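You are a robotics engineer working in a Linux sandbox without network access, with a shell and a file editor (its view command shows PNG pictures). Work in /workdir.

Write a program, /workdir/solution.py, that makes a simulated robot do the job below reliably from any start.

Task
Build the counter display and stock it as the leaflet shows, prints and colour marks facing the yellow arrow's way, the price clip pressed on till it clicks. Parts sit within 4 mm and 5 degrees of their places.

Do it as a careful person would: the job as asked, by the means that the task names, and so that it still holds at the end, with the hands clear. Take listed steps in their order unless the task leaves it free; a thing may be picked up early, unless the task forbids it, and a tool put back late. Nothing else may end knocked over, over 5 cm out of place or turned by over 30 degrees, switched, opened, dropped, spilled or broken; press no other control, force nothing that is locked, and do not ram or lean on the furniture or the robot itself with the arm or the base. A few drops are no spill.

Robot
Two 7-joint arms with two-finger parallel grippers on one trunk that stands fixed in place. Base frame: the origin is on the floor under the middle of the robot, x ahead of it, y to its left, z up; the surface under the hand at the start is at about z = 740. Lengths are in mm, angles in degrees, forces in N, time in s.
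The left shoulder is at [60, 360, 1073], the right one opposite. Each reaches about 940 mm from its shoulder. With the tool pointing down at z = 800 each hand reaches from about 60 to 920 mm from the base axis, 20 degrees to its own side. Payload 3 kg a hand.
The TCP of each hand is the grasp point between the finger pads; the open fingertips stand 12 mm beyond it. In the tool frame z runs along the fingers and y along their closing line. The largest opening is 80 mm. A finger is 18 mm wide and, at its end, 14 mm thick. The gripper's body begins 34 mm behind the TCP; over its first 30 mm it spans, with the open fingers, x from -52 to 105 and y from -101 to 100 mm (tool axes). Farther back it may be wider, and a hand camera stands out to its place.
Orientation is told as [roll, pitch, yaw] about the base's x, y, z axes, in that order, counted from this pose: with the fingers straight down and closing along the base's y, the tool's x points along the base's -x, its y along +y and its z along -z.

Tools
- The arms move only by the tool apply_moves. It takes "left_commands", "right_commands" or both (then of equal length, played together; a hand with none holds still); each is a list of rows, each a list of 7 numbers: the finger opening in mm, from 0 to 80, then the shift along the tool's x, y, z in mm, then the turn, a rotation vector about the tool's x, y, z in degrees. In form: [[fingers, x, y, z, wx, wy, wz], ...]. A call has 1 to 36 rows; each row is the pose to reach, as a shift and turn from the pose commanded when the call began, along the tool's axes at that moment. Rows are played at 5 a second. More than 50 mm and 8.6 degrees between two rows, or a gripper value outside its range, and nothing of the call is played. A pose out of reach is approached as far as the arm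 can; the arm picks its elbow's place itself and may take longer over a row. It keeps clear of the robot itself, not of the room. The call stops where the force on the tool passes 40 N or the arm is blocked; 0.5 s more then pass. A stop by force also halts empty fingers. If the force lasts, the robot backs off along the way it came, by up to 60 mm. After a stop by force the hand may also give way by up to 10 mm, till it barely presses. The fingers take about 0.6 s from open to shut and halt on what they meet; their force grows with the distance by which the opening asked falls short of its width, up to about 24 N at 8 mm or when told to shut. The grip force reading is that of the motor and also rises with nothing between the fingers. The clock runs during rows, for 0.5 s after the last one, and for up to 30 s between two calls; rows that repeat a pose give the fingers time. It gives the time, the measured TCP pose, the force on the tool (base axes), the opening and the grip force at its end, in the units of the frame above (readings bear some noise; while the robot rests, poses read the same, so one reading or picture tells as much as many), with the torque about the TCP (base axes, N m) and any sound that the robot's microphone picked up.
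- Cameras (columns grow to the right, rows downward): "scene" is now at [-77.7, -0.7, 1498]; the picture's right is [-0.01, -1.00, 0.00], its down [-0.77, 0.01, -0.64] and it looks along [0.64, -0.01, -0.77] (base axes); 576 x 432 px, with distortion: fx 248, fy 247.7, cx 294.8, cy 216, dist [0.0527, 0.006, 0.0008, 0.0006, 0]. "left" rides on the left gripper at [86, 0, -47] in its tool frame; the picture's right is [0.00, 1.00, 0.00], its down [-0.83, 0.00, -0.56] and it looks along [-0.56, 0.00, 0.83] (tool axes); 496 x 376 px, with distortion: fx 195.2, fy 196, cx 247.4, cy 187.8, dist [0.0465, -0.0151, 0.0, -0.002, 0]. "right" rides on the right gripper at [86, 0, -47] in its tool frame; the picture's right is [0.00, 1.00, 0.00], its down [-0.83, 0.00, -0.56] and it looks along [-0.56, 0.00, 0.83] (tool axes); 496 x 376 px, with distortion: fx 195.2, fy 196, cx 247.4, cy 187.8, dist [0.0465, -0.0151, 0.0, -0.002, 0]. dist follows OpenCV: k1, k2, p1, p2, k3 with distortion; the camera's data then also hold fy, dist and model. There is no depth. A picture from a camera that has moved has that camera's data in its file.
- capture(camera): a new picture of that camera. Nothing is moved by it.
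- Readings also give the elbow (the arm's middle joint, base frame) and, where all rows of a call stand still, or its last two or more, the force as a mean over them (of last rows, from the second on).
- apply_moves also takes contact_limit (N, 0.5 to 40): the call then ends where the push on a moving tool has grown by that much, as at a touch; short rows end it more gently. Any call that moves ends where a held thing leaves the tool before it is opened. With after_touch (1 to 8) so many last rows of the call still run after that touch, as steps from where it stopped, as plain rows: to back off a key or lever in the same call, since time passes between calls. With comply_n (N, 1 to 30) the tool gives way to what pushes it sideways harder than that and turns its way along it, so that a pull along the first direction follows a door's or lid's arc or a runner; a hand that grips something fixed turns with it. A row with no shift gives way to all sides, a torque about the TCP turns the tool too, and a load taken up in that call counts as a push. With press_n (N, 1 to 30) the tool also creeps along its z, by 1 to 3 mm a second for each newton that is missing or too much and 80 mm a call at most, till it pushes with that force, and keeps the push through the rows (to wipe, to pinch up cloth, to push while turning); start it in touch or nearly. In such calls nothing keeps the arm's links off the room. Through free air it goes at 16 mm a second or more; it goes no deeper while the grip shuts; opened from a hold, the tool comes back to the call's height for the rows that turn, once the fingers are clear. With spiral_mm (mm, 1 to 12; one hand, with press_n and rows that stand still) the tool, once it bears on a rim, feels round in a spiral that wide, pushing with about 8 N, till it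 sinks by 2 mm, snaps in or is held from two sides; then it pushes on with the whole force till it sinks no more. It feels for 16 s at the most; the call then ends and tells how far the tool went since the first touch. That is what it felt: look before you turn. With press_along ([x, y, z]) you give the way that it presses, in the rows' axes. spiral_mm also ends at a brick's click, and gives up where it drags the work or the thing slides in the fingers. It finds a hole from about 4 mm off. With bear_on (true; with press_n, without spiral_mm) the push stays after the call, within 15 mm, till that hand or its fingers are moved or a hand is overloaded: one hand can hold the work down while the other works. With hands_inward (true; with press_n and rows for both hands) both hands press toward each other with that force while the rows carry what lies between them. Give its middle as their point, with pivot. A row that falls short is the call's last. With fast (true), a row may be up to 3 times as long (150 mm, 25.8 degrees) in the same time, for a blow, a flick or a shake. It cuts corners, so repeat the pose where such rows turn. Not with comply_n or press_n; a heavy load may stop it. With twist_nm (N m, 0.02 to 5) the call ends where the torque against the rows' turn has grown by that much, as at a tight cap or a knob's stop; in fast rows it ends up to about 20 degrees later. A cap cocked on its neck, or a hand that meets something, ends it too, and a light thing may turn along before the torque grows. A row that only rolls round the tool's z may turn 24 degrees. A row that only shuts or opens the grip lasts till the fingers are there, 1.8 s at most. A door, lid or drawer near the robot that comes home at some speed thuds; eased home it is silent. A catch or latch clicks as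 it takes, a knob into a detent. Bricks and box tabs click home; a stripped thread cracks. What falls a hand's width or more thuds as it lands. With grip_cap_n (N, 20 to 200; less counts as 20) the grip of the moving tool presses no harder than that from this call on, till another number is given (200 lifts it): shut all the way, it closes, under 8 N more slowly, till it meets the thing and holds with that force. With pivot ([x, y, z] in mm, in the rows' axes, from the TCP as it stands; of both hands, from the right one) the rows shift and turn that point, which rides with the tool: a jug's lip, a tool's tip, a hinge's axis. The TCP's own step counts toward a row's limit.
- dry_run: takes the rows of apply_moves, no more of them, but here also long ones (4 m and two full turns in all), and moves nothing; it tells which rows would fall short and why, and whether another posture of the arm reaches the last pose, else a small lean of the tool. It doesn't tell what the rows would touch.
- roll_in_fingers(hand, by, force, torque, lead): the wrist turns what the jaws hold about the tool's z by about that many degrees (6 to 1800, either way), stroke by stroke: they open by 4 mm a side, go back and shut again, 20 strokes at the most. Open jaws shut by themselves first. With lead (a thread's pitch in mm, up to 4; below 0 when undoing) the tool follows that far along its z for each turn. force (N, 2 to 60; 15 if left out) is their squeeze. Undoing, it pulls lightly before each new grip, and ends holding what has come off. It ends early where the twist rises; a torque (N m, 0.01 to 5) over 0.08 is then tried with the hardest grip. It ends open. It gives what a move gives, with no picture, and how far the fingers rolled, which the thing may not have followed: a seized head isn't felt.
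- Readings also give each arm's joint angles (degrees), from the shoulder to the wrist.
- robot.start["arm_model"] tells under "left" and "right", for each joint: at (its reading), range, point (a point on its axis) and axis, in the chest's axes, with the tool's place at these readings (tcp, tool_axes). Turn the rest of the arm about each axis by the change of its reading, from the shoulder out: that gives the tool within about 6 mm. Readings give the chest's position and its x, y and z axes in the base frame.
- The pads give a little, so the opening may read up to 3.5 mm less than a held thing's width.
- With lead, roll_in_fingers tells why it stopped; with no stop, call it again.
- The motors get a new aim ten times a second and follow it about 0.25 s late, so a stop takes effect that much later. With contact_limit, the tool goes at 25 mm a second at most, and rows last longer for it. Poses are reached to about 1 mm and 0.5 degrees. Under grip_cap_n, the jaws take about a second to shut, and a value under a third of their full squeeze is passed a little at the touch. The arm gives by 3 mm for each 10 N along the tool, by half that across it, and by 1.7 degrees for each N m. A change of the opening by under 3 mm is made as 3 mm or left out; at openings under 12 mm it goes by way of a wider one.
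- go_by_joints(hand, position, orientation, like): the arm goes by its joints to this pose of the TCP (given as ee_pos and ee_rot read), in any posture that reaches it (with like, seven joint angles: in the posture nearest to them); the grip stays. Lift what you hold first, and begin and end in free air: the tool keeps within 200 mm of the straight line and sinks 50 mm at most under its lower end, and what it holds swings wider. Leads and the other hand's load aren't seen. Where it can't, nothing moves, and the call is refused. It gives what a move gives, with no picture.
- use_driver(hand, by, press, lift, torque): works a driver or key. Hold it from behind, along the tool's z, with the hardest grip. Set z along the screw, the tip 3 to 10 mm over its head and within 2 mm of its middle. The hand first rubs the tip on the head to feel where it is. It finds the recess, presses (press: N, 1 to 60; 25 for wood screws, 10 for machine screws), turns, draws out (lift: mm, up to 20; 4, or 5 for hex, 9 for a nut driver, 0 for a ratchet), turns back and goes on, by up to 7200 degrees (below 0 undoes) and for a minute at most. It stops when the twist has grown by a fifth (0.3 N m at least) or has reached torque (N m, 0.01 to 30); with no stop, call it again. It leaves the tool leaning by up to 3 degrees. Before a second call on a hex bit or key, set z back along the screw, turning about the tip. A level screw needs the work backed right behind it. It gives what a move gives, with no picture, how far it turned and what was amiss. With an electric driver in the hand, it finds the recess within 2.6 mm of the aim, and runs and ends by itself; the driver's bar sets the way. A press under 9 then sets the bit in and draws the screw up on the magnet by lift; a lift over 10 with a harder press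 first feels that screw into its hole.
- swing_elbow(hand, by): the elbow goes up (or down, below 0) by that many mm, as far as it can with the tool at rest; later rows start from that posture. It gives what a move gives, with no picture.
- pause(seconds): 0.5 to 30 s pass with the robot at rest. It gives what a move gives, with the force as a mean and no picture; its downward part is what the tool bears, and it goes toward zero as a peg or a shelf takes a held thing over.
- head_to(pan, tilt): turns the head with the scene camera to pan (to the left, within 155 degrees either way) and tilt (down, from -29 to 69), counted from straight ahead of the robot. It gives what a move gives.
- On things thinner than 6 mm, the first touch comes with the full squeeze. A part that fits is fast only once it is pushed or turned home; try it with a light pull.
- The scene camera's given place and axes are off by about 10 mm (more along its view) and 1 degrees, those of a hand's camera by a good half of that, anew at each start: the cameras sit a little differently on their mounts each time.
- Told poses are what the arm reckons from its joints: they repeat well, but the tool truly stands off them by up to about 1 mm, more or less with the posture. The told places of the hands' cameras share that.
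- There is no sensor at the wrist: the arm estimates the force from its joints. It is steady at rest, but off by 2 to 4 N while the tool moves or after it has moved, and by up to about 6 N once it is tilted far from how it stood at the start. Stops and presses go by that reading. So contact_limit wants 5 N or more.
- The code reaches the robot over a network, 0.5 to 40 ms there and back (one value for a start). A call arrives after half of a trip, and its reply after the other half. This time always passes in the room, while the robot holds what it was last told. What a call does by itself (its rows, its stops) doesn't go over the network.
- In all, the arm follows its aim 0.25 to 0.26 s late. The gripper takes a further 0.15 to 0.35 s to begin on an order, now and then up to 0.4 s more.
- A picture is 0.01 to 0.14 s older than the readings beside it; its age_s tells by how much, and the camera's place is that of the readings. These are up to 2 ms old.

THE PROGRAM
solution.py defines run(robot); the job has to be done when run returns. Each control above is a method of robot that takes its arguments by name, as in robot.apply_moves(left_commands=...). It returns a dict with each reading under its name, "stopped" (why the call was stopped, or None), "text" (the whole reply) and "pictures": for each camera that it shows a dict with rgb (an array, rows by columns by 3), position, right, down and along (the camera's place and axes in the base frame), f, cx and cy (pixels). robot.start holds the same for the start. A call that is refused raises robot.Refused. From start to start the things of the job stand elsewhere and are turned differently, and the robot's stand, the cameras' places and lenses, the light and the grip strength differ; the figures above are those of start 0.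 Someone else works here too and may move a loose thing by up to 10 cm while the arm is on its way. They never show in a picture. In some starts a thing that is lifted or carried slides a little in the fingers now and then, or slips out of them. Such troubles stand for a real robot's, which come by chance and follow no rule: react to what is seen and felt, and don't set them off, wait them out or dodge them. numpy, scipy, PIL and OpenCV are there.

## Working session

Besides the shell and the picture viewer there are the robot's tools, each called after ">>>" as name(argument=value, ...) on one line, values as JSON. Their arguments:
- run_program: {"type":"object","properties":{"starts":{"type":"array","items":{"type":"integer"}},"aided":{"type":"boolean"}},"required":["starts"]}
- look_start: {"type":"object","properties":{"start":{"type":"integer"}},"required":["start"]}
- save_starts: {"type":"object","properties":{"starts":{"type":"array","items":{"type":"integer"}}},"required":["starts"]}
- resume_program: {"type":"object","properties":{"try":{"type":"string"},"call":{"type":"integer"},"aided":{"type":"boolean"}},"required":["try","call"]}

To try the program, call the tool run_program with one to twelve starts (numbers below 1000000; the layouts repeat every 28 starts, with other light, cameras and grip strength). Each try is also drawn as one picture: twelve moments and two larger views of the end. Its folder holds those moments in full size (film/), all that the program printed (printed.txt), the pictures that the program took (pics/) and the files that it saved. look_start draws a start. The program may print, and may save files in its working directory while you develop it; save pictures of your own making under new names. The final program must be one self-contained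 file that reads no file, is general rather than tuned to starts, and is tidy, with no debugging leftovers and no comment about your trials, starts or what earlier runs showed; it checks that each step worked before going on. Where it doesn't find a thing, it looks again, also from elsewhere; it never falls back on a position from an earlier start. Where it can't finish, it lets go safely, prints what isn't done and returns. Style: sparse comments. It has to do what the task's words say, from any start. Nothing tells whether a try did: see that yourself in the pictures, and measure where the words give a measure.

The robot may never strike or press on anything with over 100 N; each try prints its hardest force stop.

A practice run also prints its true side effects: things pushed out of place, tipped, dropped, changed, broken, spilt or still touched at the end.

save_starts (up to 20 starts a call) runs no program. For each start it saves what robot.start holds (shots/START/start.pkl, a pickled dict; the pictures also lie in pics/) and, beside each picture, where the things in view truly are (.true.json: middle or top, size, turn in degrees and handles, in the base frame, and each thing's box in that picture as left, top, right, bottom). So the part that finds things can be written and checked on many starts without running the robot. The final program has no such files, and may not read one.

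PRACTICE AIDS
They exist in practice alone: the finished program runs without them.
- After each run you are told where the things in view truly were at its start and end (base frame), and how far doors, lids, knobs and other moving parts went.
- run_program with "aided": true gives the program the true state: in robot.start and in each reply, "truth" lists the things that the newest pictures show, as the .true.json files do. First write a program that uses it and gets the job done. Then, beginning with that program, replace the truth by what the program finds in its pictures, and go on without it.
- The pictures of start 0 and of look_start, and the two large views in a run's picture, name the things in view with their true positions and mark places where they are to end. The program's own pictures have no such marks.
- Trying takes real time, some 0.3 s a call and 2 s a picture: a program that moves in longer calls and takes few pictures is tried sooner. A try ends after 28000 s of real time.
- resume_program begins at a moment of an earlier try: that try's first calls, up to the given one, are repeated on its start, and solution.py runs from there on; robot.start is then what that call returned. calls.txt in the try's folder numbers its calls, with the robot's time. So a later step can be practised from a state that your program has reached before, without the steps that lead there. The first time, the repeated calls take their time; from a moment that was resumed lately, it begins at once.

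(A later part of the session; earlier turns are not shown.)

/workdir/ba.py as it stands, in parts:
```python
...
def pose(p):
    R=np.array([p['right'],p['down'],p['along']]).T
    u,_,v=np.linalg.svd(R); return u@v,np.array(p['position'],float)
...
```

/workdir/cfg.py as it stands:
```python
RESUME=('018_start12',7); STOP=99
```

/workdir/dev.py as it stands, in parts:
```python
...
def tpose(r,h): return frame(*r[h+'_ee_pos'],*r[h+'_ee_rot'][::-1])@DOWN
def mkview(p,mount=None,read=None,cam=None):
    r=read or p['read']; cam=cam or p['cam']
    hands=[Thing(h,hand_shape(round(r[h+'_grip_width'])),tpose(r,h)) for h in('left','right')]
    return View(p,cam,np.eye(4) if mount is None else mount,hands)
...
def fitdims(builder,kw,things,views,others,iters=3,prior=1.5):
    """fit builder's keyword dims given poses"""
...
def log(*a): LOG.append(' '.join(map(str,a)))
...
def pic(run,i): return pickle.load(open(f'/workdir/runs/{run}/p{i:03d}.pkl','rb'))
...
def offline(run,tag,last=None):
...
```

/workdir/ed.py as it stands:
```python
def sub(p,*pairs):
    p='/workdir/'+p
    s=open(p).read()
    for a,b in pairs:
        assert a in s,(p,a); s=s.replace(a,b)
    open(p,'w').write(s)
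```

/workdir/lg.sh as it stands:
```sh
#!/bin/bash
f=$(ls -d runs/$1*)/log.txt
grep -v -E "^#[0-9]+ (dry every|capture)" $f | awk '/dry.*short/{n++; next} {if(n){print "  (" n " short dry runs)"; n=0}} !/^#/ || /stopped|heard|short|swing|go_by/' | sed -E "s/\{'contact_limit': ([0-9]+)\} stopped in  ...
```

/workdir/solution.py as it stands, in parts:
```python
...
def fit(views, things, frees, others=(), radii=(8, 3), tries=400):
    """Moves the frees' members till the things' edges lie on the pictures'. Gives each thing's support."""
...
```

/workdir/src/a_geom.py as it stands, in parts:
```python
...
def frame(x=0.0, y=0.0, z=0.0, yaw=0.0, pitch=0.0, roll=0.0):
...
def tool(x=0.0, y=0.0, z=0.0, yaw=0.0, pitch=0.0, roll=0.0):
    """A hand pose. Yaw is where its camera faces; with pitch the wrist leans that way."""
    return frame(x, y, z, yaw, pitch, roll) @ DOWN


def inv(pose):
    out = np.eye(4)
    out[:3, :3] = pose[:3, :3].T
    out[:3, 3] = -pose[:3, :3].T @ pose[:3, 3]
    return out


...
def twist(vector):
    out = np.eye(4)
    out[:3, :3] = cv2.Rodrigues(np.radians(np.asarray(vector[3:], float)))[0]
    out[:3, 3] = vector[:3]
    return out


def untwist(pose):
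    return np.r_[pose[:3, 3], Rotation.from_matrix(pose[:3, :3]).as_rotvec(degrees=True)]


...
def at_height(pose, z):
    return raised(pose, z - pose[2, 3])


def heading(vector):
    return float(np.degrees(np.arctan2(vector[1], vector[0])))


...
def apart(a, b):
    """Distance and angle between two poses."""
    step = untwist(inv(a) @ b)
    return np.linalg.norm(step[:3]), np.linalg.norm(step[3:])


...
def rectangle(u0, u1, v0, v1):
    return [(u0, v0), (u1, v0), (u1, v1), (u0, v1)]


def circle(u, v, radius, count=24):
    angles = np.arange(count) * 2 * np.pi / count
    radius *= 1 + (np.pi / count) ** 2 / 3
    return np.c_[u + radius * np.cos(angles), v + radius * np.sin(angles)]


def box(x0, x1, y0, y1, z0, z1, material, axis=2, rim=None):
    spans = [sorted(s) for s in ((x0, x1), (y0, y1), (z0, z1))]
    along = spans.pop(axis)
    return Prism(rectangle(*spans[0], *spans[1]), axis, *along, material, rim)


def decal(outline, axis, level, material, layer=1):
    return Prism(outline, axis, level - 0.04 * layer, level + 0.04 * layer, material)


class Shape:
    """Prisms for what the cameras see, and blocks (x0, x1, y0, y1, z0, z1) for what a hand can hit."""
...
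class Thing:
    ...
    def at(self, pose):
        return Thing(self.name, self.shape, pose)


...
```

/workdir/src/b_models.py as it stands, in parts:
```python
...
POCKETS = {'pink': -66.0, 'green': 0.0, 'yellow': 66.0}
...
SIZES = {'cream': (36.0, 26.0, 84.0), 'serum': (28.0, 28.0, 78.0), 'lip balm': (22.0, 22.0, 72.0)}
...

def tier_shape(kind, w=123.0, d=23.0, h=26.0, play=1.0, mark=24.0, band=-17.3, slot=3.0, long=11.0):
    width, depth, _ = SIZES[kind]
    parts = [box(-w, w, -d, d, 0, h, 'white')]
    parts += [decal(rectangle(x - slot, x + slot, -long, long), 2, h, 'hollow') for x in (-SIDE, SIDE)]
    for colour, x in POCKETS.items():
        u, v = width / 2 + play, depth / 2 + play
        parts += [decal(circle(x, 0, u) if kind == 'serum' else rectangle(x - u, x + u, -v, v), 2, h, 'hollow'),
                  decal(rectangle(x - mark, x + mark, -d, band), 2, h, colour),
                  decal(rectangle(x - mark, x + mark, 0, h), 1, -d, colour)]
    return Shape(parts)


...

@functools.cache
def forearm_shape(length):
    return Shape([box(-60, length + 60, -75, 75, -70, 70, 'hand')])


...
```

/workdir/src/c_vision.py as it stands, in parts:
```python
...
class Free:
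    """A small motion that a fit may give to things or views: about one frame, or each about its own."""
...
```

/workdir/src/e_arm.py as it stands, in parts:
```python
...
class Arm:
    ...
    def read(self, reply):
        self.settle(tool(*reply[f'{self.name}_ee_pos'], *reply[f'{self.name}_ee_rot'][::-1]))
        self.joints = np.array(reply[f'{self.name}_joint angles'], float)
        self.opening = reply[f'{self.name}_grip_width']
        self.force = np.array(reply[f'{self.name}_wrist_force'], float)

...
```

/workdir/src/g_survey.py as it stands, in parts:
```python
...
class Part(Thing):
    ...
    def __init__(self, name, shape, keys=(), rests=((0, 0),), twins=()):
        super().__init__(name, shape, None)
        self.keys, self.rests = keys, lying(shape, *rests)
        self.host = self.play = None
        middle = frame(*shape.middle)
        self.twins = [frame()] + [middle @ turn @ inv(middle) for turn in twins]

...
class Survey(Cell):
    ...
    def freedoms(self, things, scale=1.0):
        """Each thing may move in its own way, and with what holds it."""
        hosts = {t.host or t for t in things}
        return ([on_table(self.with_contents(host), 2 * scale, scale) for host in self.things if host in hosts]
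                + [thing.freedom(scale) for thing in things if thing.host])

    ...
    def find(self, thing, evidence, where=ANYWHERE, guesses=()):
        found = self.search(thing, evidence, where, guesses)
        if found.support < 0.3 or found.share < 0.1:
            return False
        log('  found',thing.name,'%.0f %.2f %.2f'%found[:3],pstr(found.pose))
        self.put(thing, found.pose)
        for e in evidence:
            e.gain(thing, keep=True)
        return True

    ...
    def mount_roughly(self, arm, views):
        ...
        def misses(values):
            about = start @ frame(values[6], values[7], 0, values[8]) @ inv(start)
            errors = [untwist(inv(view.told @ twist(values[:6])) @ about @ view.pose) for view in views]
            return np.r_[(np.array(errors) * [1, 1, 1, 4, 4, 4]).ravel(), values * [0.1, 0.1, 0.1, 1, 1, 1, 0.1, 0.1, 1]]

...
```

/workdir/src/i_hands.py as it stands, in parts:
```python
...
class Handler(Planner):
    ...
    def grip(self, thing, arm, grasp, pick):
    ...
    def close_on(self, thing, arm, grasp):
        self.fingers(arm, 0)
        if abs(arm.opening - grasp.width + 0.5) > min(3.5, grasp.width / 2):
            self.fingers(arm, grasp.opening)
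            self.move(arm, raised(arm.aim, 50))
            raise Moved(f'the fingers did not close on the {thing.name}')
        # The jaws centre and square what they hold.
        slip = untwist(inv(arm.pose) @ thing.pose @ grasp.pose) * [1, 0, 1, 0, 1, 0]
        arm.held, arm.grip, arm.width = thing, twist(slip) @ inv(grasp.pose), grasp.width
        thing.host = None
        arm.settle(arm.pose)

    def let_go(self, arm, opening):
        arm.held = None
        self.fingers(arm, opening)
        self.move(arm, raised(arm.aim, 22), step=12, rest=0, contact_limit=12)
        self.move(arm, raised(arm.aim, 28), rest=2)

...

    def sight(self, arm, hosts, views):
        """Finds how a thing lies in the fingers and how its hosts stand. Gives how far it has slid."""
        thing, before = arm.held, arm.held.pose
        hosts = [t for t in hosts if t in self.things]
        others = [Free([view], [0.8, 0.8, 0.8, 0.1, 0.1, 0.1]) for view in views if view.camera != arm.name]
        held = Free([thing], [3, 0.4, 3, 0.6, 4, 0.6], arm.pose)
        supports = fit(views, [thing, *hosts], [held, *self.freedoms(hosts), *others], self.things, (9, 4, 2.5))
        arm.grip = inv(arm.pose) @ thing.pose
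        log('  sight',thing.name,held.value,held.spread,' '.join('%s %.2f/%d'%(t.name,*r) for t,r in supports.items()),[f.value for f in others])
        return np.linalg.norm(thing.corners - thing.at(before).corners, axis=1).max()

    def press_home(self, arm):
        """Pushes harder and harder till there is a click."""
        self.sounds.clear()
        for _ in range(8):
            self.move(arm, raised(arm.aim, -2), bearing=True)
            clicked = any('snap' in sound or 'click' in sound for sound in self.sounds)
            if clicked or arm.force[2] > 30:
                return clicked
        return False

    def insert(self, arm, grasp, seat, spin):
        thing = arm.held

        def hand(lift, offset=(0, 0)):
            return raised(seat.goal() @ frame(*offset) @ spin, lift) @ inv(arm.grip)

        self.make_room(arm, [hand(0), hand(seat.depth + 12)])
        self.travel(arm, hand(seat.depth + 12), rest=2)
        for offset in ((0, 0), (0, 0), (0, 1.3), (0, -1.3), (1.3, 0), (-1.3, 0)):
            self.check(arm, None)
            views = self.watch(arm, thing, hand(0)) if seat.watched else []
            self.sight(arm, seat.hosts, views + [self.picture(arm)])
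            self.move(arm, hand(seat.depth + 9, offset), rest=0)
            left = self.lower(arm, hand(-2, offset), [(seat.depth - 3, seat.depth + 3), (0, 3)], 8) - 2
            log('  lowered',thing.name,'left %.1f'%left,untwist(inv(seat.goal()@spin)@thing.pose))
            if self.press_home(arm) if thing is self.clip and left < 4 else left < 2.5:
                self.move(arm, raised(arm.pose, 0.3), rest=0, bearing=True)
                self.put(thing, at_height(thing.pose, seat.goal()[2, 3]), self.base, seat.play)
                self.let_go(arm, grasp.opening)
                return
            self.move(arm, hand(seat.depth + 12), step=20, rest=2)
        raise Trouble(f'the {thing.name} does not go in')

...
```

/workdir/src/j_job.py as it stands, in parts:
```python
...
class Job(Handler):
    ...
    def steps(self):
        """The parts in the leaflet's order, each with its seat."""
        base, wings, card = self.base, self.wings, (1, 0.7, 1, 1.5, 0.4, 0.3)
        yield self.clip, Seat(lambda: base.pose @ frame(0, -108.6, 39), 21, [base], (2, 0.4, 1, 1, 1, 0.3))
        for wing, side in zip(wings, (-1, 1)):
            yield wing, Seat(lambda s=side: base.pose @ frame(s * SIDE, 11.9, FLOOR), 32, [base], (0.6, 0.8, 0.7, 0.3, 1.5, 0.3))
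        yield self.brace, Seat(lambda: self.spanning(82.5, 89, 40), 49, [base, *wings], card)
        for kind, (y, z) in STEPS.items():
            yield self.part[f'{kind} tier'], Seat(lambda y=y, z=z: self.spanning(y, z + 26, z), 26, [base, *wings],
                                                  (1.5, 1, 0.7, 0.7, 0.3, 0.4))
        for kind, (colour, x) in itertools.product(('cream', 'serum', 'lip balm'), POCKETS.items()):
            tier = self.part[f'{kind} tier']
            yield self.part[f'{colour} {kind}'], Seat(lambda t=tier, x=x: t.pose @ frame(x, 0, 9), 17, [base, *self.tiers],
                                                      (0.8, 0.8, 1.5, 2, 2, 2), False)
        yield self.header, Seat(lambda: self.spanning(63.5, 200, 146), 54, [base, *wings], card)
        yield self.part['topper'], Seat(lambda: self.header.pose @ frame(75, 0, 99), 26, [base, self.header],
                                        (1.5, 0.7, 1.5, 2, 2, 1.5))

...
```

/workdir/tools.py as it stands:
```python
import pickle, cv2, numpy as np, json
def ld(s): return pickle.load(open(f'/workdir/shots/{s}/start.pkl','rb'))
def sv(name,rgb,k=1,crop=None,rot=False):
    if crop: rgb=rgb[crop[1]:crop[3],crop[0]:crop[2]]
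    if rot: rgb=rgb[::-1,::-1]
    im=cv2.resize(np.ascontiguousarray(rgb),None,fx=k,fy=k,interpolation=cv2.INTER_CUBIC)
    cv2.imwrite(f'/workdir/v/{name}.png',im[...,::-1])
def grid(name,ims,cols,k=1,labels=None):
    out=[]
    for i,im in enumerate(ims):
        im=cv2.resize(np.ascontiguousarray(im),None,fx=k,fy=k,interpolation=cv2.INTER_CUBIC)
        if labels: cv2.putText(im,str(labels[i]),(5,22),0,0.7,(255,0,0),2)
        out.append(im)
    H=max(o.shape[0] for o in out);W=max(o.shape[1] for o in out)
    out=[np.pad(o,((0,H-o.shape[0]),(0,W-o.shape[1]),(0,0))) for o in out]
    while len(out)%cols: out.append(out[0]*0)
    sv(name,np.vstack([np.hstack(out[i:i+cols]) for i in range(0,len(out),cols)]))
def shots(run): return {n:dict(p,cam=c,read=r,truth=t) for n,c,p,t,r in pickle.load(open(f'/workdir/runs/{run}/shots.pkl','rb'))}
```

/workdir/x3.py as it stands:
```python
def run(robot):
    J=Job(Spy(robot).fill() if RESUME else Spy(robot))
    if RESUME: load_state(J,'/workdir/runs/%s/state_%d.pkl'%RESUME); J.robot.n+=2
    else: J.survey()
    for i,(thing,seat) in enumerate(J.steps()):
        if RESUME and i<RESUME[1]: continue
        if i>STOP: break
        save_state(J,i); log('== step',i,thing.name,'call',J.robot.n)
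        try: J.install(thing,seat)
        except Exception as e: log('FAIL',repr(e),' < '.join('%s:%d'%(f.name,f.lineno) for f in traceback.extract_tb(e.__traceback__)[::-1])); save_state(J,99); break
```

View /workdir/v/a.png

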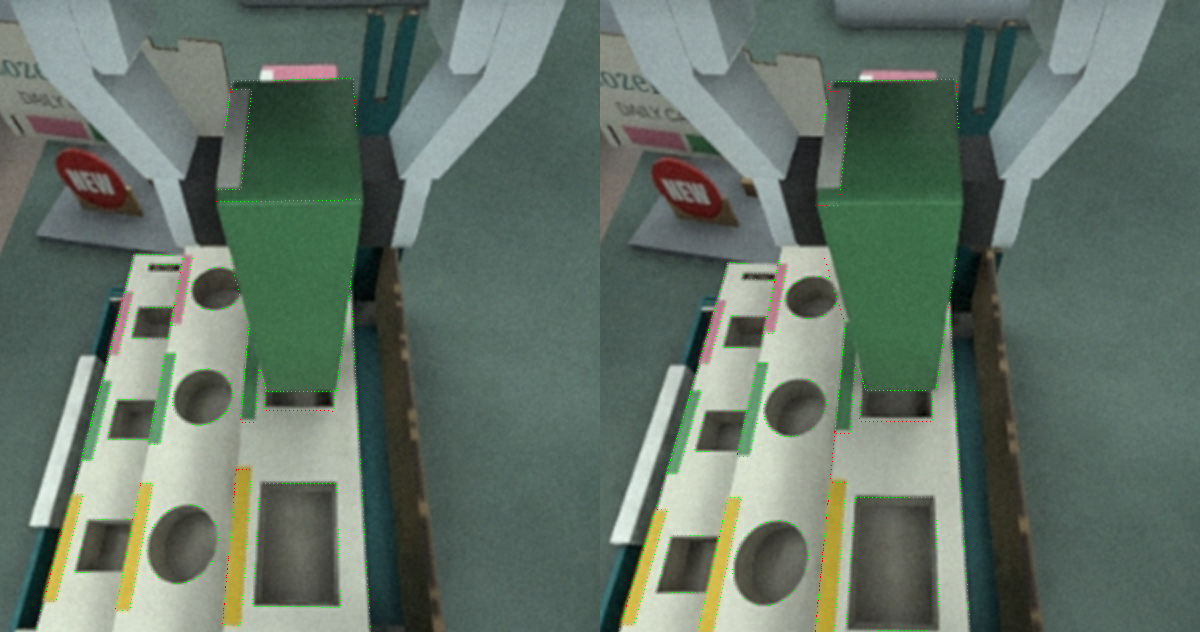

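```bash
cd /workdir && cat > t11.py <<'E'
from dev import *
J=offline('019',99)
R=J.right; t=R.held
def tier2(kind,sp=66.,mark=24.,band=-17.3,pu=1.,pv=1.,d=23.,w=123.,h=26.):
    width, depth, _ = SIZES[kind]
    parts = [box(-w, w, -d, d, 0, h, 'white')]
    for colour, x in POCKETS.items():
        x=x/66*sp; u, v = width / 2 + pu, depth / 2 + pv
        parts += [decal(circle(x, 0, u) if kind == 'serum' else rectangle(x - u, x + u, -v, v), 2, h, 'hollow'),
                  decal(rectangle(x - mark, x + mark, -d, band), 2, h, colour),
                  decal(rectangle(x - mark, x + mark, 0, h), 1, -d, colour)]
    return Shape(parts)
for run,i,name in(('018_start12',3,'lip balm tier'),('018_start12',8,'serum tier'),('018_start12',13,'cream tier'),('018_start12',11,'cream tier')):
    K=offline('018',{3:4,8:5,13:6,11:6}[i]); th=K.part[name]
    p=pic(run,i); v=mkview(p,R.mount); H=tpose(p['read'],'right')
    if i in(8,13): th.pose=at_height(H@inv(tool(0,0,23.5,180)),749); th.pose=frame(*th.pose[:3,3],heading(th.pose[:,0]))
    kw=dict(sp=66.,mark=24.,band=-17.3,pu=1.,pv=1.,d=23.)
    for it in range(2):
        f=Free([th],[2,2,1,.3,.3,1]); r=fit([v],[th],[f],[],(8,3,2.5)); print(f.value,r[th])
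        kw=fitdims(lambda i,**k:tier2(name[:-5],**k),kw,[th],[v],[],2,1)
E
python t11.py; python t6.py 3 10 | grep -v "search\|kinds" | cut -c1-220
```

```text
[-0.98 -0.82  0.27 -0.14 -0.13 -0.16] (np.float64(0.7545905486310364), 514)
lip balm tier sp=66.02(0.06), mark=23.98(0.12), band=-17.29(0.06), pu=0.79(0.85), pv=0.78(0.85), d=23.10(0.03) match 0.78
[ 0.01 -0.03 -0.08 -0.1   0.04 -0.  ] (np.float64(0.7751426291225365), 496)
lip balm tier sp=65.99(0.06), mark=23.99(0.12), band=-17.32(0.06), pu=0.79(0.85), pv=0.78(0.85), d=23.13(0.03) match 0.78
[ 1.47 -0.63 -1.61 -0.15  0.5   0.59] (np.float64(0.7822971730984052), 510)
serum tier sp=66.32(0.06), mark=24.41(0.12), band=-17.27(0.06), pu=0.81(0.77), pv=1.00(1.00), d=22.89(0.03) match 0.83
[-0.03 -0.05  0.25 -0.13 -0.15  0.02] (np.float64(0.838268640228769), 495)
serum tier sp=66.44(0.06), mark=24.32(0.12), band=-17.22(0.06), pu=0.78(0.76), pv=1.00(1.00), d=22.82(0.03) match 0.85
[-1.09  0.94  0.06 -0.17 -0.09 -0.02] (np.float64(0.8371712685609566), 577)
cream tier sp=66.08(0.06), mark=24.01(0.12), band=-17.35(0.06), pu=0.80(0.84), pv=0.83(0.79), d=23.08(0.03) match 0.87
[ 0.01 -0.02 -0.05 -0.12  0.01  0.01] (np.float64(0.8684624616837993), 534)
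cream tier sp=66.06(0.06), mark=24.00(0.12), band=-17.39(0.06), pu=0.80(0.83), pv=0.84(0.78), d=23.10(0.03) match 0.87
[ 0.35 -1.51 -0.25 -0.56 -0.09  0.01] (np.float64(0.7636098516138504), 693)
cream tier sp=66.12(0.10), mark=24.00(0.23), band=-17.18(0.13), pu=0.84(0.90), pv=0.74(0.89), d=23.04(0.04) match 0.79
[-0.   -0.13 -0.04 -0.2   0.02 -0.01] (np.float64(0.7755369728421273), 651)
cream tier sp=66.15(0.10), mark=24.00(0.23), band=-17.11(0.13), pu=0.84(0.90), pv=0.72(0.89), d=23.02(0.04) match 0.79
3 4.5 16.6
leaflet 0.80 0.89 (648.0 -314.9 740.0 | yaw -94.48 p 0.00 r 0.00)
mount left [ 0.99  4.76  2.84 -0.05 -0.49  0.54  2.23  5.33 -0.71] 1.3
mount right [-1.    0.46  3.84 -0.05  0.1  -0.03  1.01 -2.35  0.33] 3.8
  found cream tier 11066 0.55 0.70 (443.1 -259.7 749.0 | yaw -89.91 p 0.00 r 0.00)
  found lip balm tier 9260 0.62 0.64 (509.3 -259.8 749.0 | yaw -89.93 p 0.00 r 0.00)
  found serum tier 9639 0.58 0.68 (575.3 -259.9 749.0 | yaw -90.00 p 0.00 r 0.00)
mount left [ 0.95  4.2   2.32 -0.06 -0.52  0.33] [-0.05 -0.56 -0.51 -0.02 -0.03 -0.21]
mount right [-1.43  2.23  3.87  0.06  0.09  0.08] [-0.44  1.77  0.04  0.11 -0.02  0.1 ]
tray 0.72 base 0.60 rack 0.54 brace 0.58 header 0.60 near wing 0.56 far wing 0.70 topper 0.60 cream tier 0.74 lip balm tier 0.72 serum tier 0.77 (430.4 20.2 740.0 | yaw -89.65 p 0.00 r 0.00)
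  found clip 3927 0.54 0.91 (446.9 209.2 754.3 | yaw 176.57 p 0.00 r 90.00)
  found pink cream 3608 0.74 0.84 (287.4 -434.0 740.0 | yaw 83.79 p 0.00 r 0.00)
  found green cream 3144 0.57 0.72 (374.2 -161.2 749.0 | yaw -90.21 p 0.00 r 0.00)
  found yellow cream 2049 0.51 0.62 (374.1 -227.2 749.0 | yaw -89.99 p 0.00 r 0.00)
  found pink serum 1281 0.43 0.66 (316.2 -316.2 749.0 | yaw 83.31 p 0.00 r 0.00)
  found green serum 1872 0.51 0.76 (374.1 -293.3 749.0 | yaw 83.94 p 0.00 r 0.00)
  found yellow serum 603 0.16 0.61 (316.3 -204.0 749.0 | yaw -90.59 p 0.00 r 0.00)
  found pink lip balm 1129 0.49 0.65 (316.1 -260.2 749.0 | yaw -90.12 p 0.00 r 0.00)
  found green lip balm 1309 0.51 0.73 (316.4 -148.2 749.0 | yaw -90.49 p 0.00 r 0.00)
  found yellow lip balm 1558 0.61 0.51 (366.5 -425.6 751.0 | yaw 172.83 p 0.00 r -90.00)
  OFF: ['base [-1.6 -0.8  0.  -0.6]', 'cream tier [-1.8 -0.4  0.   0. ]', 'lip balm tier [-1.8 -0.6  0.   0. ]', 'serum tier [-1.7 -0.6  0.  -0. ]', 'pink serum [-1.8 -0.2 -0.1  0. ]', 'green serum [-1.9 -0.3 -0.1  0. ]'
10 4.6 16.7
leaflet 0.76 0.89 (637.4 -243.0 740.0 | yaw -98.02 p 0.00 r 0.00)
mount left [-0.05 -1.3  -2.53 -0.49  0.73 -2.11 -6.07  2.54  2.67] 2.7
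mount right [-1.17  5.24  2.32  0.05  0.37 -0.48  4.97  3.3  -1.89] 2.4
  found cream tier 13433 0.55 0.82 (398.1 -124.0 749.0 | yaw 93.93 p 0.00 r 0.00)
  found lip balm tier 11926 0.62 0.75 (470.0 -150.8 749.0 | yaw -89.89 p 0.00 r 0.00)
  found serum tier 12293 0.60 0.79 (535.9 -150.7 749.0 | yaw -89.87 p 0.00 r 0.00)
mount left [ 0.21 -0.1  -1.66 -0.62  0.61  0.06] [ 0.21  1.2   0.88 -0.14 -0.13  2.17]
mount right [ 0.63  5.2   2.24  0.04  0.31 -0.39] [ 1.8  -0.03 -0.07 -0.01 -0.06  0.1 ]
tray 0.68 base 0.59 rack 0.65 brace 0.53 header 0.61 near wing 0.55 far wing 0.69 topper 0.69 cream tier 0.82 lip balm tier 0.75 serum tier 0.82 (400.9 140.0 740.0 | yaw -89.94 p 0.00 r 0.00)
  found clip 4040 0.44 0.87 (292.8 272.1 745.3 | yaw 4.99 p 0.00 r 90.00)
  found pink cream 4569 0.70 0.85 (381.1 -333.8 740.0 | yaw 159.79 p 0.00 r 0.00)
  found green cream 2994 0.55 0.71 (333.5 -50.4 749.0 | yaw -89.97 p 0.00 r 0.00)
  found yellow cream 1836 0.52 0.58 (333.6 -116.3 749.0 | yaw -89.77 p 0.00 r 0.00)
  found pink serum 1029 0.39 0.60 (275.7 -205.3 749.0 | yaw -136.49 p 0.00 r 0.00)
  found green serum 1595 0.50 0.70 (333.7 -182.3 749.0 | yaw 133.37 p 0.00 r 0.00)
  found yellow serum 435 0.10 0.55 (275.8 -93.4 749.0 | yaw -89.86 p 0.00 r 0.00)
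  found pink lip balm 1145 0.48 0.74 (275.6 -149.2 749.0 | yaw -90.88 p 0.00 r 0.00)
  found green lip balm 1106 0.46 0.69 (275.7 -37.5 749.0 | yaw -90.91 p 0.00 r 0.00)
  found yellow lip balm 1162 0.57 0.66 (234.6 -314.1 740.0 | yaw -46.22 p 0.00 r 0.00)
  OFF: [] MISSING []
```

```bash
cd /workdir; for r in 009 018 019; do d=$(ls -d runs/$r*); echo $r $(stat -c %y $d/solution.py | cut -c12-19) $(stat -c %y $d/p000.pkl | cut -c12-19) $(stat -c %y $d/log.txt | cut -c12-19) $(stat -c %y $d/film.png | cut -c12-19); done; for s in 3 6 10 17; do d=runs/008_start$s; echo $s $(stat -c %y $d/p000.pkl | cut -c12-19) $(stat -c %y $d/log.txt | cut -c12-19) $(stat -c %y $d/film.png | cut -c12-19); done; cat t7.py
```

```text
009 18:20:55 18:20:59 18:22:34 00:00:00
018 18:37:18 18:37:49 18:40:48 00:00:00
019 18:42:46 18:44:53 18:45:45 00:00:00
3 17:34:38 17:35:07 00:00:00
6 17:34:38 17:35:05 00:00:00
10 17:34:38 17:35:05 00:00:00
17 17:34:37 17:35:05 00:00:00
# offline feasibility over all layouts, from truth
from dev import *
import sys
def world(s):
    S=Planner(Fake(ld(s))); T=truth(s); by=lambda n:[t for t in T if t['name']==n]
    tp=lambda t,z:frame(*t['centre'][:2],z,t['yaw'])
    S.put(S.base,tp(by('display base')[0],740)); S.put(S.rack,tp(by('header card')[0],749))
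    for n,p in RACKED.items(): S.put(S.part[n],S.rack.pose@p,S.rack)
    S.put(S.tray,tp(by('lip balm tier')[0],749)@frame(0,-66)); S.put(S.part['leaflet'],S.tray.pose@frame(70,215 if s!=6 else 280,-9))
    for t in S.tiers: S.put(t,tp(by(t.name)[0],749))
    for n,h in zip(['green cream','yellow cream','green serum','pink cream','green lip balm','yellow serum','pink lip balm','pink serum','yellow lip balm'],HOLES): S.put(S.part[n],S.tray.pose@frame(*h))
    S.put(S.clip,S.rack.pose@ON_FIN,S.rack)
    return S
def desc(P):
    if not P: return '--'
    p=P[0]; return '%s%.0f'%(p.arm.name[0],p.cost)
if __name__=='__main__':
  for s in map(int,sys.argv[1:]) if sys.argv[1:] else range(28):
    S=world(s); B=S.base.pose; out=[]; t0=time.time()
    def do(n,g):
        P=S.plans(S.part[n],g); out.append(desc(P)); S.put(S.part[n],g)
    h=S.part['header']; H=h.pose; res=[]
    for d in (-60,-80,-100):
        a=desc(S.plans(h,H@frame(d))); h.pose=H@frame(d); res.append(a+'/'+desc(S.plans(S.clip,B@frame(0,-108.6,39)))); h.pose=H
    S.put(S.clip,B@frame(0,-108.6,39))
    W=B@frame(0,11.9,3)
    do('near wing',W@frame(-SIDE)); do('far wing',W@frame(SIDE))
    h.pose=H@frame(100); out.append('h'+desc(S.plans(h,H))); do('brace',W@frame(0,82.5,40)); out.append('|')
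    for k,(y,z) in STEPS.items():
        if k=='cream': t=S.part['cream tier']; out.append('w'+desc(S.plans(t,S.tray.pose@frame(0,66,0,0 if s!=10 else 180)))); t.pose=S.tray.pose@frame(0,66)
        do(k+' tier',W@frame(0,y,z))
    for k in ('cream','serum','lip balm'):
        out.append('|')
        for c,x in POCKETS.items(): do(c+' '+k,S.part[k+' tier'].pose@frame(x,0,6))
    out.append('|'); do('header',W@frame(0,63.5,146)); do('topper',h.pose@frame(75,0,99))
    print(s,' '.join(res),'|',' '.join(out),'%.0fs'%(time.time()-t0),flush=True)
```

```bash
cd /workdir
python - <<'E'
from ed import sub
sub('src/b_models.py',("def tier_shape(kind, w=123.0, d=23.0, h=26.0, play=1.0, mark=24.0, band=-17.3, slot=3.0, long=11.0):\n","@functools.cache\ndef tier_shape(kind, squash=1.0, w=123.0, h=26.0, play=0.8, mark=24.0, slot=3.0):\n    d, band, long = 23 * squash, -17.3 * squash, 11 * squash\n"),
 ("""        u, v = width / 2 + play, depth / 2 + play
        parts += [decal(circle(x, 0, u) if""","""        u, v = width / 2 + play, (depth / 2 + play) * squash
        parts += [decal(circle(x, 0, u) * [1, squash] if"""))
sub('src/g_survey.py',("values * [0.1, 0.1, 0.1, 1, 1, 1, 0.1, 0.1, 1]]","values * [0.1, 0.1, 0.1, 1.5, 1.5, 1.5, 0.1, 0.1, 0.2]]"),
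 ("if found.support < 0.3 or found.share < 0.1:","if found.support < 0.3 or found.support + found.share < 0.55:"),
 ("        self.host = self.play = None\n","        self.host = self.play = None\n        self.usual = shape\n"))
sub('src/j_job.py',("frame(x, 0, 9), 17,","frame(x, 0, 6), 20,"))
s=open('src/i_hands.py').read()
a=s.index("    def sight("); b=s.index("    def press_home(")
s=s[:a]+'''    def fit_held(self, arm, views):
        """Fits the held thing from several guesses of how it has slid. Gives its support."""
        thing = arm.held
        others = [t for t in self.things if t is not thing]
        near = [(0, 0, 0), (3, 0, 0), (-3, 0, 0), (0, 3, 0), (0, -3, 0), (0, 0, 4), (0, 0, -4)]
        finds = []
        for slides in (near, itertools.product((0, 6, -6), (0, 5, 10), (0, 8, -8, 18, -18))):
            for x, z, turn in slides:
                trial = thing.at(arm.pose @ twist([x, 0, z, 0, turn, 0]) @ arm.grip)
                free = Free([trial], [2, 0.4, 2, 0.6, 2.5, 0.6], arm.pose)
                support, _ = fit(views, [trial], [free], others, (10, 4, 2.5), 100)[trial]
                finds.append((support - 0.003 * np.hypot(*apart(thing.pose, trial.pose)), trial.pose))
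            support, pose = max(finds, key=lambda find: find[0])
            if support > 0.45:
                break
        if support > 0.25:
            thing.pose = pose
        return support

    def sight(self, arm, hosts, views):
        """Finds how a thing lies in the fingers and how its hosts stand. Gives its support and how far it has slid."""
        thing, before = arm.held, arm.held.pose
        hosts = [t for t in hosts if t in self.things]
        wobbles = [Free([view], [1, 1, 1, 0.15, 0.15, 0.15]) for view in views if view.camera != arm.name]
        if hosts:
            fit(views, hosts, [*self.freedoms(hosts), *wobbles], self.things, (9, 4))
        self.fit_held(arm, views)
        held = Free([thing], [1.5, 0.4, 1.5, 0.6, 1.5, 0.6], arm.pose)
        supports = fit(views, [thing, *hosts], [held, *self.freedoms(hosts), *wobbles], self.things, (3, 2.5), 0)
        arm.grip = inv(arm.pose) @ thing.pose
        log('  sight',thing.name,untwist(inv(arm.pose)@thing.pose@inv(before)@arm.pose),' '.join('%s %.2f/%d'%(t.name[:7],*r) for t,r in supports.items()))
        return supports[thing][0], np.linalg.norm(thing.corners - thing.at(before).corners, axis=1).max()

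'''+s[b:]
open('src/i_hands.py','w').write(s)
sub('src/i_hands.py',("        thing.host = None\n","        thing.host = None\n        if thing in self.tiers and grasp.width > 40:\n            thing.shape = tier_shape(thing.name[:-5], round(min(1, (arm.opening + 1.3) / grasp.width), 2))\n"),
("        arm.held = None\n","        arm.held.shape, arm.held = arm.held.usual, None\n"),
("for offset in ((0, 0), (0, 0), (0, 1.3), (0, -1.3), (1.3, 0), (-1.3, 0)):","for attempt, offset in enumerate(((0, 0), (0, 0), (0, 1.2), (0, -1.2), (1.2, 0), (-1.2, 0))):"),
("if seat.watched else []","if seat.watched or attempt else []"))
E
echo "RESUME=('019_start12',8); STOP=99" > cfg.py; python build.py cfg.py devstate.py x3.py
```

```text
1884 lines
```

>>> resume_program(try="019_start12", call=312)

```text
start 12: the program ran to its end; ended at 555 s after 77 calls; force stops 0; side effects: none; picture: runs/020_start12/film.png
truly, at the start (base frame, mm): display base middle [527.0, 39.0, 758.0], turned -91.0 degrees; stepped wing middle [499.0, 410.0, 849.0], turned -101.0 degrees; stepped wing middle [493.0, 376.0, 849.0], turned -101.0 degrees; back brace middle [480.0, 307.0, 777.0], turned -11.0 degrees; header card middle [486.0, 341.0, 799.0], turned -11.0 degrees; round topper middle [391.0, 267.0, 785.0], turned -11.0 degrees; lip balm tier middle [562.0, -260.0, 762.0], turned -90.0 degrees; lip balm carton middle [368.0, -260.0, 785.0], turned -90.0 degrees; lip balm carton middle [368.0, -148.0, 785.0], turned -90.0 degrees; lip balm carton middle [345.0, -434.0, 776.0], turned 162.0 degrees; serum tier middle [628.0, -260.0, 762.0], turned -90.0 degrees; serum bottle middle [368.0, -316.0, 788.0], turned -90.0 degrees; serum bottle middle [426.0,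 -293.0, 788.0], turned -90.0 degrees; serum bottle middle [415.0, -433.0, 779.0], turned -116.0 degrees; cream tier middle [496.0, -260.0, 762.0], turned -90.0 degrees; cream carton middle [476.0, -464.0, 753.0], turned -6.0 degrees
truly, at the end (base frame, mm): display base middle [528.0, 37.0, 758.0], turned -91.0 degrees; stepped wing middle [539.0, -75.0, 844.0], turned -91.0 degrees; stepped wing middle [544.0, 148.0, 844.0], turned -91.0 degrees; back brace middle [624.0, 35.0, 812.0], turned -91.0 degrees; header card middle [388.0, 359.0, 799.0], turned -10.0 degrees; round topper middle [391.0, 267.0, 785.0], turned -11.0 degrees; lip balm tier middle [473.0, 39.0, 793.0], turned -91.0 degrees; lip balm carton middle [367.0, -260.0, 785.0], turned -90.0 degrees; lip balm carton middle [367.0, -148.0, 785.0], turned -90.0 degrees; lip balm carton middle [345.0, -434.0, 776.0], turned 162.0 degrees; serum tier middle [522.0, 37.0, 829.0], turned -91.0 degrees; serum bottle middle [524.0, 102.0, 861.0], turned 94.0 degrees; serum bottle middle [426.0, -293.0, 788.0], turned -89.0 degrees; serum bottle middle [415.0, -433.0, 779.0], turned -116.0 degrees; cream tier middle [570.0, 36.0, 865.0], turned -91.0 degrees; cream carton middle [571.0, 101.0, 900.0], turned -91.0 degrees
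```

```bash
cd /workdir && ./lg.sh 020 150
```

```text
== step 8 green cream call 314
 plan green cream right 0.8 (0.0 0.0 73.0 | 180.0 9.0 0.0) of 61
 recheck green cream 0.74 102 share 0.52 [-0. -0.6 0. 0. 0. 0.4]
 sight green cream [-1.6 0.4 0.2 0.7 0.4 0.5] green c 0.77/118 base 0.31/103 cream t 0.67/273 lip bal 0.82/248 serum t 0.82/271
#328 apply r t461 n13 [569.2, 34.7, 930.8] [89.0, 8.8, 0.8] w 25.5 F [-0.3, -0.9, -0.1] cl8 STOP row 12
 lowered green cream left 2.0 [-0.3 0.1 2. 0.2 -0.2 -0.3]
== step 9 yellow cream call 332
 plan yellow cream right 1.0 (0.0 0.0 73.0 | 180.0 9.0 0.0) of 111
 recheck yellow cream 0.59 101 share 0.56 [-0. -0.8 0. 0. 0. 0.1]
 sight yellow cream [-1.6 0.4 0.2 0.7 0.4 0.6] yellow 0.62/117 base 0.44/149 cream t 0.71/117 lip bal 0.81/196 serum t 0.79/162
#346 apply r t487 n13 [568.2, -31.2, 930.9] [89.1, 8.8, 1.3] w 25.5 F [0.3, -0.3, -0.6] cl8 STOP row 11
 lowered yellow cream left 2.4 [-0.1 0.4 2.4 -0.2 0. -0. ]
== step 10 pink serum call 350
 plan pink serum right 2.2 (0.0 0.0 67.0 | 0.0 18.0 0.0) of 38
 recheck pink serum 0.73 112 share 0.62 [0.2 0.3 0. 0. 0. 0. ]
 sight pink serum [ 1.1 -0. 1.2 0.7 -1.1 0.2] pink se 0.53/79 base 0.28/71 cream t 0.75/185 lip bal 0.81/145 serum t 0.81/183
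#365 apply r t517 n13 [517.5, 103.2, 909.8] [179.4, 20.4, 1.0] w 17.0 F [0.4, -1.8, 2.4] cl8 STOP row 8
 lowered pink serum left 19.0 [-0.7 -0.6 19. -0.1 0.1 0.2]
 sight pink serum [ 0.7 0.1 -0.4 -0. 0.2 0. ] pink se 0.54/152 base 0.42/232 cream t 0.73/291 lip bal 0.76/254 serum t 0.79/297
 lowered pink serum left 0.3 [ 0.1 -0.1 0.3 0. -0.1 -0.2]
== step 11 green serum call 376
 plan green serum right 1.0 (0.0 0.0 67.0 | 0.0 18.0 0.0) of 39
 recheck green serum 0.67 111 share 0.54 [-0.6 1. 0. 0. 0. 0. ]
FAIL Moved('the fingers did not close on the green serum') close_on:1634 < grip:1627 < install:1823 < run:1882
```

```bash
cd /workdir; ls; wc -l src/*.py; cat cfg.py; cat build.py; cat x3.py; cat devstate.py; tail -30 runs/020_start12/log.txt | cut -c1-260
```

```text
ba.py
base0.py
build.py
cal0.pkl
cfg.py
dev.py
devrun.py
devstate.py
ed.py
lg.sh
meas.py
pics
runs
shots
solution.py
src
start0
t1.pkl
t1.py
t10.py
t11.py
t2.py
t3.py
t4.py
t5.py
t6.py
t7.py
t8.py
t9.py
tools.py
v
x1.py
x2.py
x3.py
x4.py
  261 src/a_geom.py
  154 src/b_models.py
  268 src/c_vision.py
  156 src/d_search.py
  105 src/e_arm.py
  205 src/f_cell.py
  271 src/g_survey.py
  148 src/h_plan.py
  172 src/i_hands.py
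   89 src/j_job.py
 1829 total
RESUME=('019_start12',8); STOP=99
import sys,glob
src=''.join(open(f).read() for f in sorted(glob.glob('/workdir/src/[a-y]_*.py')))
if len(sys.argv)>1: src+=open('/workdir/devrun.py').read()+''.join(open(f).read() for f in sys.argv[1:])
else: src+=open('/workdir/src/z_run.py').read()
open('/workdir/solution.py','w').write(src); compile(src,'solution.py','exec'); print(len(src.split('\n')),'lines')
def run(robot):
    J=Job(Spy(robot).fill() if RESUME else Spy(robot))
    if RESUME: load_state(J,'/workdir/runs/%s/state_%d.pkl'%RESUME); J.robot.n+=2
    else: J.survey()
    for i,(thing,seat) in enumerate(J.steps()):
        if RESUME and i<RESUME[1]: continue
        if i>STOP: break
        save_state(J,i); log('== step',i,thing.name,'call',J.robot.n)
        try: J.install(thing,seat)
        except Exception as e: log('FAIL',repr(e),' < '.join('%s:%d'%(f.name,f.lineno) for f in traceback.extract_tb(e.__traceback__)[::-1])); save_state(J,99); break
import os,traceback
def save_state(J,tag):
    st=dict(n=J.robot.n,np=J.robot.np,things=[(t.name,t.pose,t.host and t.host.name,t.play) for t in J.things],arms=[(a.mount,a.camera,a.asked,a.aim,a.moves) for a in J.arms],
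            last={k:v for k,v in J.robot.last.items() if k not in('pictures','truth')},model=J.robot.start['arm_model'],held=[(a.held and a.held.name,a.grip,getattr(a,'width',0)) for a in J.arms],
            over=[(v.image,v.pose) for v in J.overviews])
    _pk.dump(st,open('state_%s.pkl'%tag,'wb'))
def load_state(J,path):
    st=_pk.load(open(path,'rb'))
    for n,p,h,pl in st['things']: J.put(J.part[n],p,h and J.part[h],pl)
    for a,s in zip(J.arms,st['arms']): a.mount,a.camera,a.asked,a.aim,a.moves=s
    J.robot.n=st['n']; J.overviews=[]
    for a,(im,p) in zip(J.arms,st['over']):
        v=View(J.robot.start['pictures'][a.name],a.name,np.eye(4),[]); v.image,v.pose=im,p; J.overviews.append(v)
#366 apply r t518 n3 [517.3, 102.2, 922.7] [178.9, 20.4, 1.0] w 16.8 F [0.6, -1.0, 0.0]  
#367 dry every row is in reach
#368 apply l t523 n20 [564.0, 259.4, 970.1] [-105.3, -36.2, 0.2] w 80.0 F [-0.9, 0.6, -2.7]  
#369 capture left -> p006
#370 capture right -> p007
  sight pink serum [ 0.7  0.1 -0.4 -0.   0.2  0. ] pink se 0.54/152 base 0.42/232 cream t 0.73/291 lip bal 0.76/254 serum t 0.79/297
#371 apply r t525 n1 [517.6, 102.0, 918.9] [179.4, 19.6, 1.0] w 16.8 F [0.4, -0.6, 0.8]  
#372 apply r t528 n12 [517.5, 102.7, 890.6] [178.9, 19.6, 0.9] w 16.8 F [0.7, -1.3, 4.7] {'contact_limit': 8} 
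  lowered pink serum left 0.3 [ 0.1 -0.1  0.3  0.  -0.1 -0.2]
#373 apply r t528 n1 [517.5, 102.7, 890.7] [178.9, 19.6, 1.0] w 16.8 F [1.1, -1.0, 1.5]  
#374 apply r t530 n2 [517.5, 102.7, 890.7] [178.9, 19.6, 1.0] w 32.0 F [1.0, -1.0, 0.8]  
#375 apply r t531 n2 [517.1, 102.5, 912.7] [178.9, 19.5, 1.0] w 32.0 F [0.3, -1.1, -1.2] {'contact_limit': 12} 
#376 apply r t532 n3 [517.4, 102.3, 940.7] [178.9, 19.6, 1.0] w 32.0 F [1.1, -0.4, 2.2]  
== step 11 green serum call 376
#377 dry every row is in reach
#378 apply l t539 n19 [469.5, 439.9, 1130.4] [0.0, -0.3, -0.1] w 80.0 F [0.5, -0.6, -0.7]  
#379 dry every row is in reach
  plan green serum right 1.0 (0.0 0.0 67.0 | 0.0 18.0 0.0) of 39
#380 apply r t540 n2 [517.3, 102.3, 940.5] [178.9, 19.6, 1.0] w 32.0 F [1.4, -0.7, 0.9]  
#381 dry every row is in reach
#382 apply r t545 n22 [445.0, -210.1, 946.5] [29.3, 18.1, 0.3] w 32.0 F [0.8, -1.4, -1.6]  
#383 apply r t547 n11 [426.0, -292.7, 866.1] [-9.9, 18.1, -0.1] w 32.0 F [0.2, 0.0, -1.8]  
#384 capture right -> p008
  recheck green serum 0.67 111 share 0.54 [-0.6  1.   0.   0.   0.   0. ]
#385 apply r t548 n1 [425.0, -292.6, 843.5] [-9.9, 18.2, -0.1] w 32.0 F [1.0, -0.3, -2.0]  
#386 apply r t552 n15 [424.8, -292.5, 815.9] [-9.9, 18.2, -0.1] w 32.0 F [0.4, -0.4, -1.8] {'contact_limit': 8} 
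#387 apply r t553 n2 [424.8, -292.5, 815.9] [-9.9, 18.2, -0.1] w 26.0 F [0.4, -0.3, -1.9]  
#388 apply r t554 n2 [424.8, -292.5, 815.9] [-9.9, 18.2, -0.1] w 32.2 F [0.4, -0.3, -1.7]  
#389 apply r t555 n3 [424.9, -292.7, 866.1] [-9.9, 18.1, -0.1] w 32.2 F [0.0, 0.3, -1.4]  
FAIL Moved('the fingers did not close on the green serum') close_on:1634 < grip:1627 < install:1823 < run:1882
```

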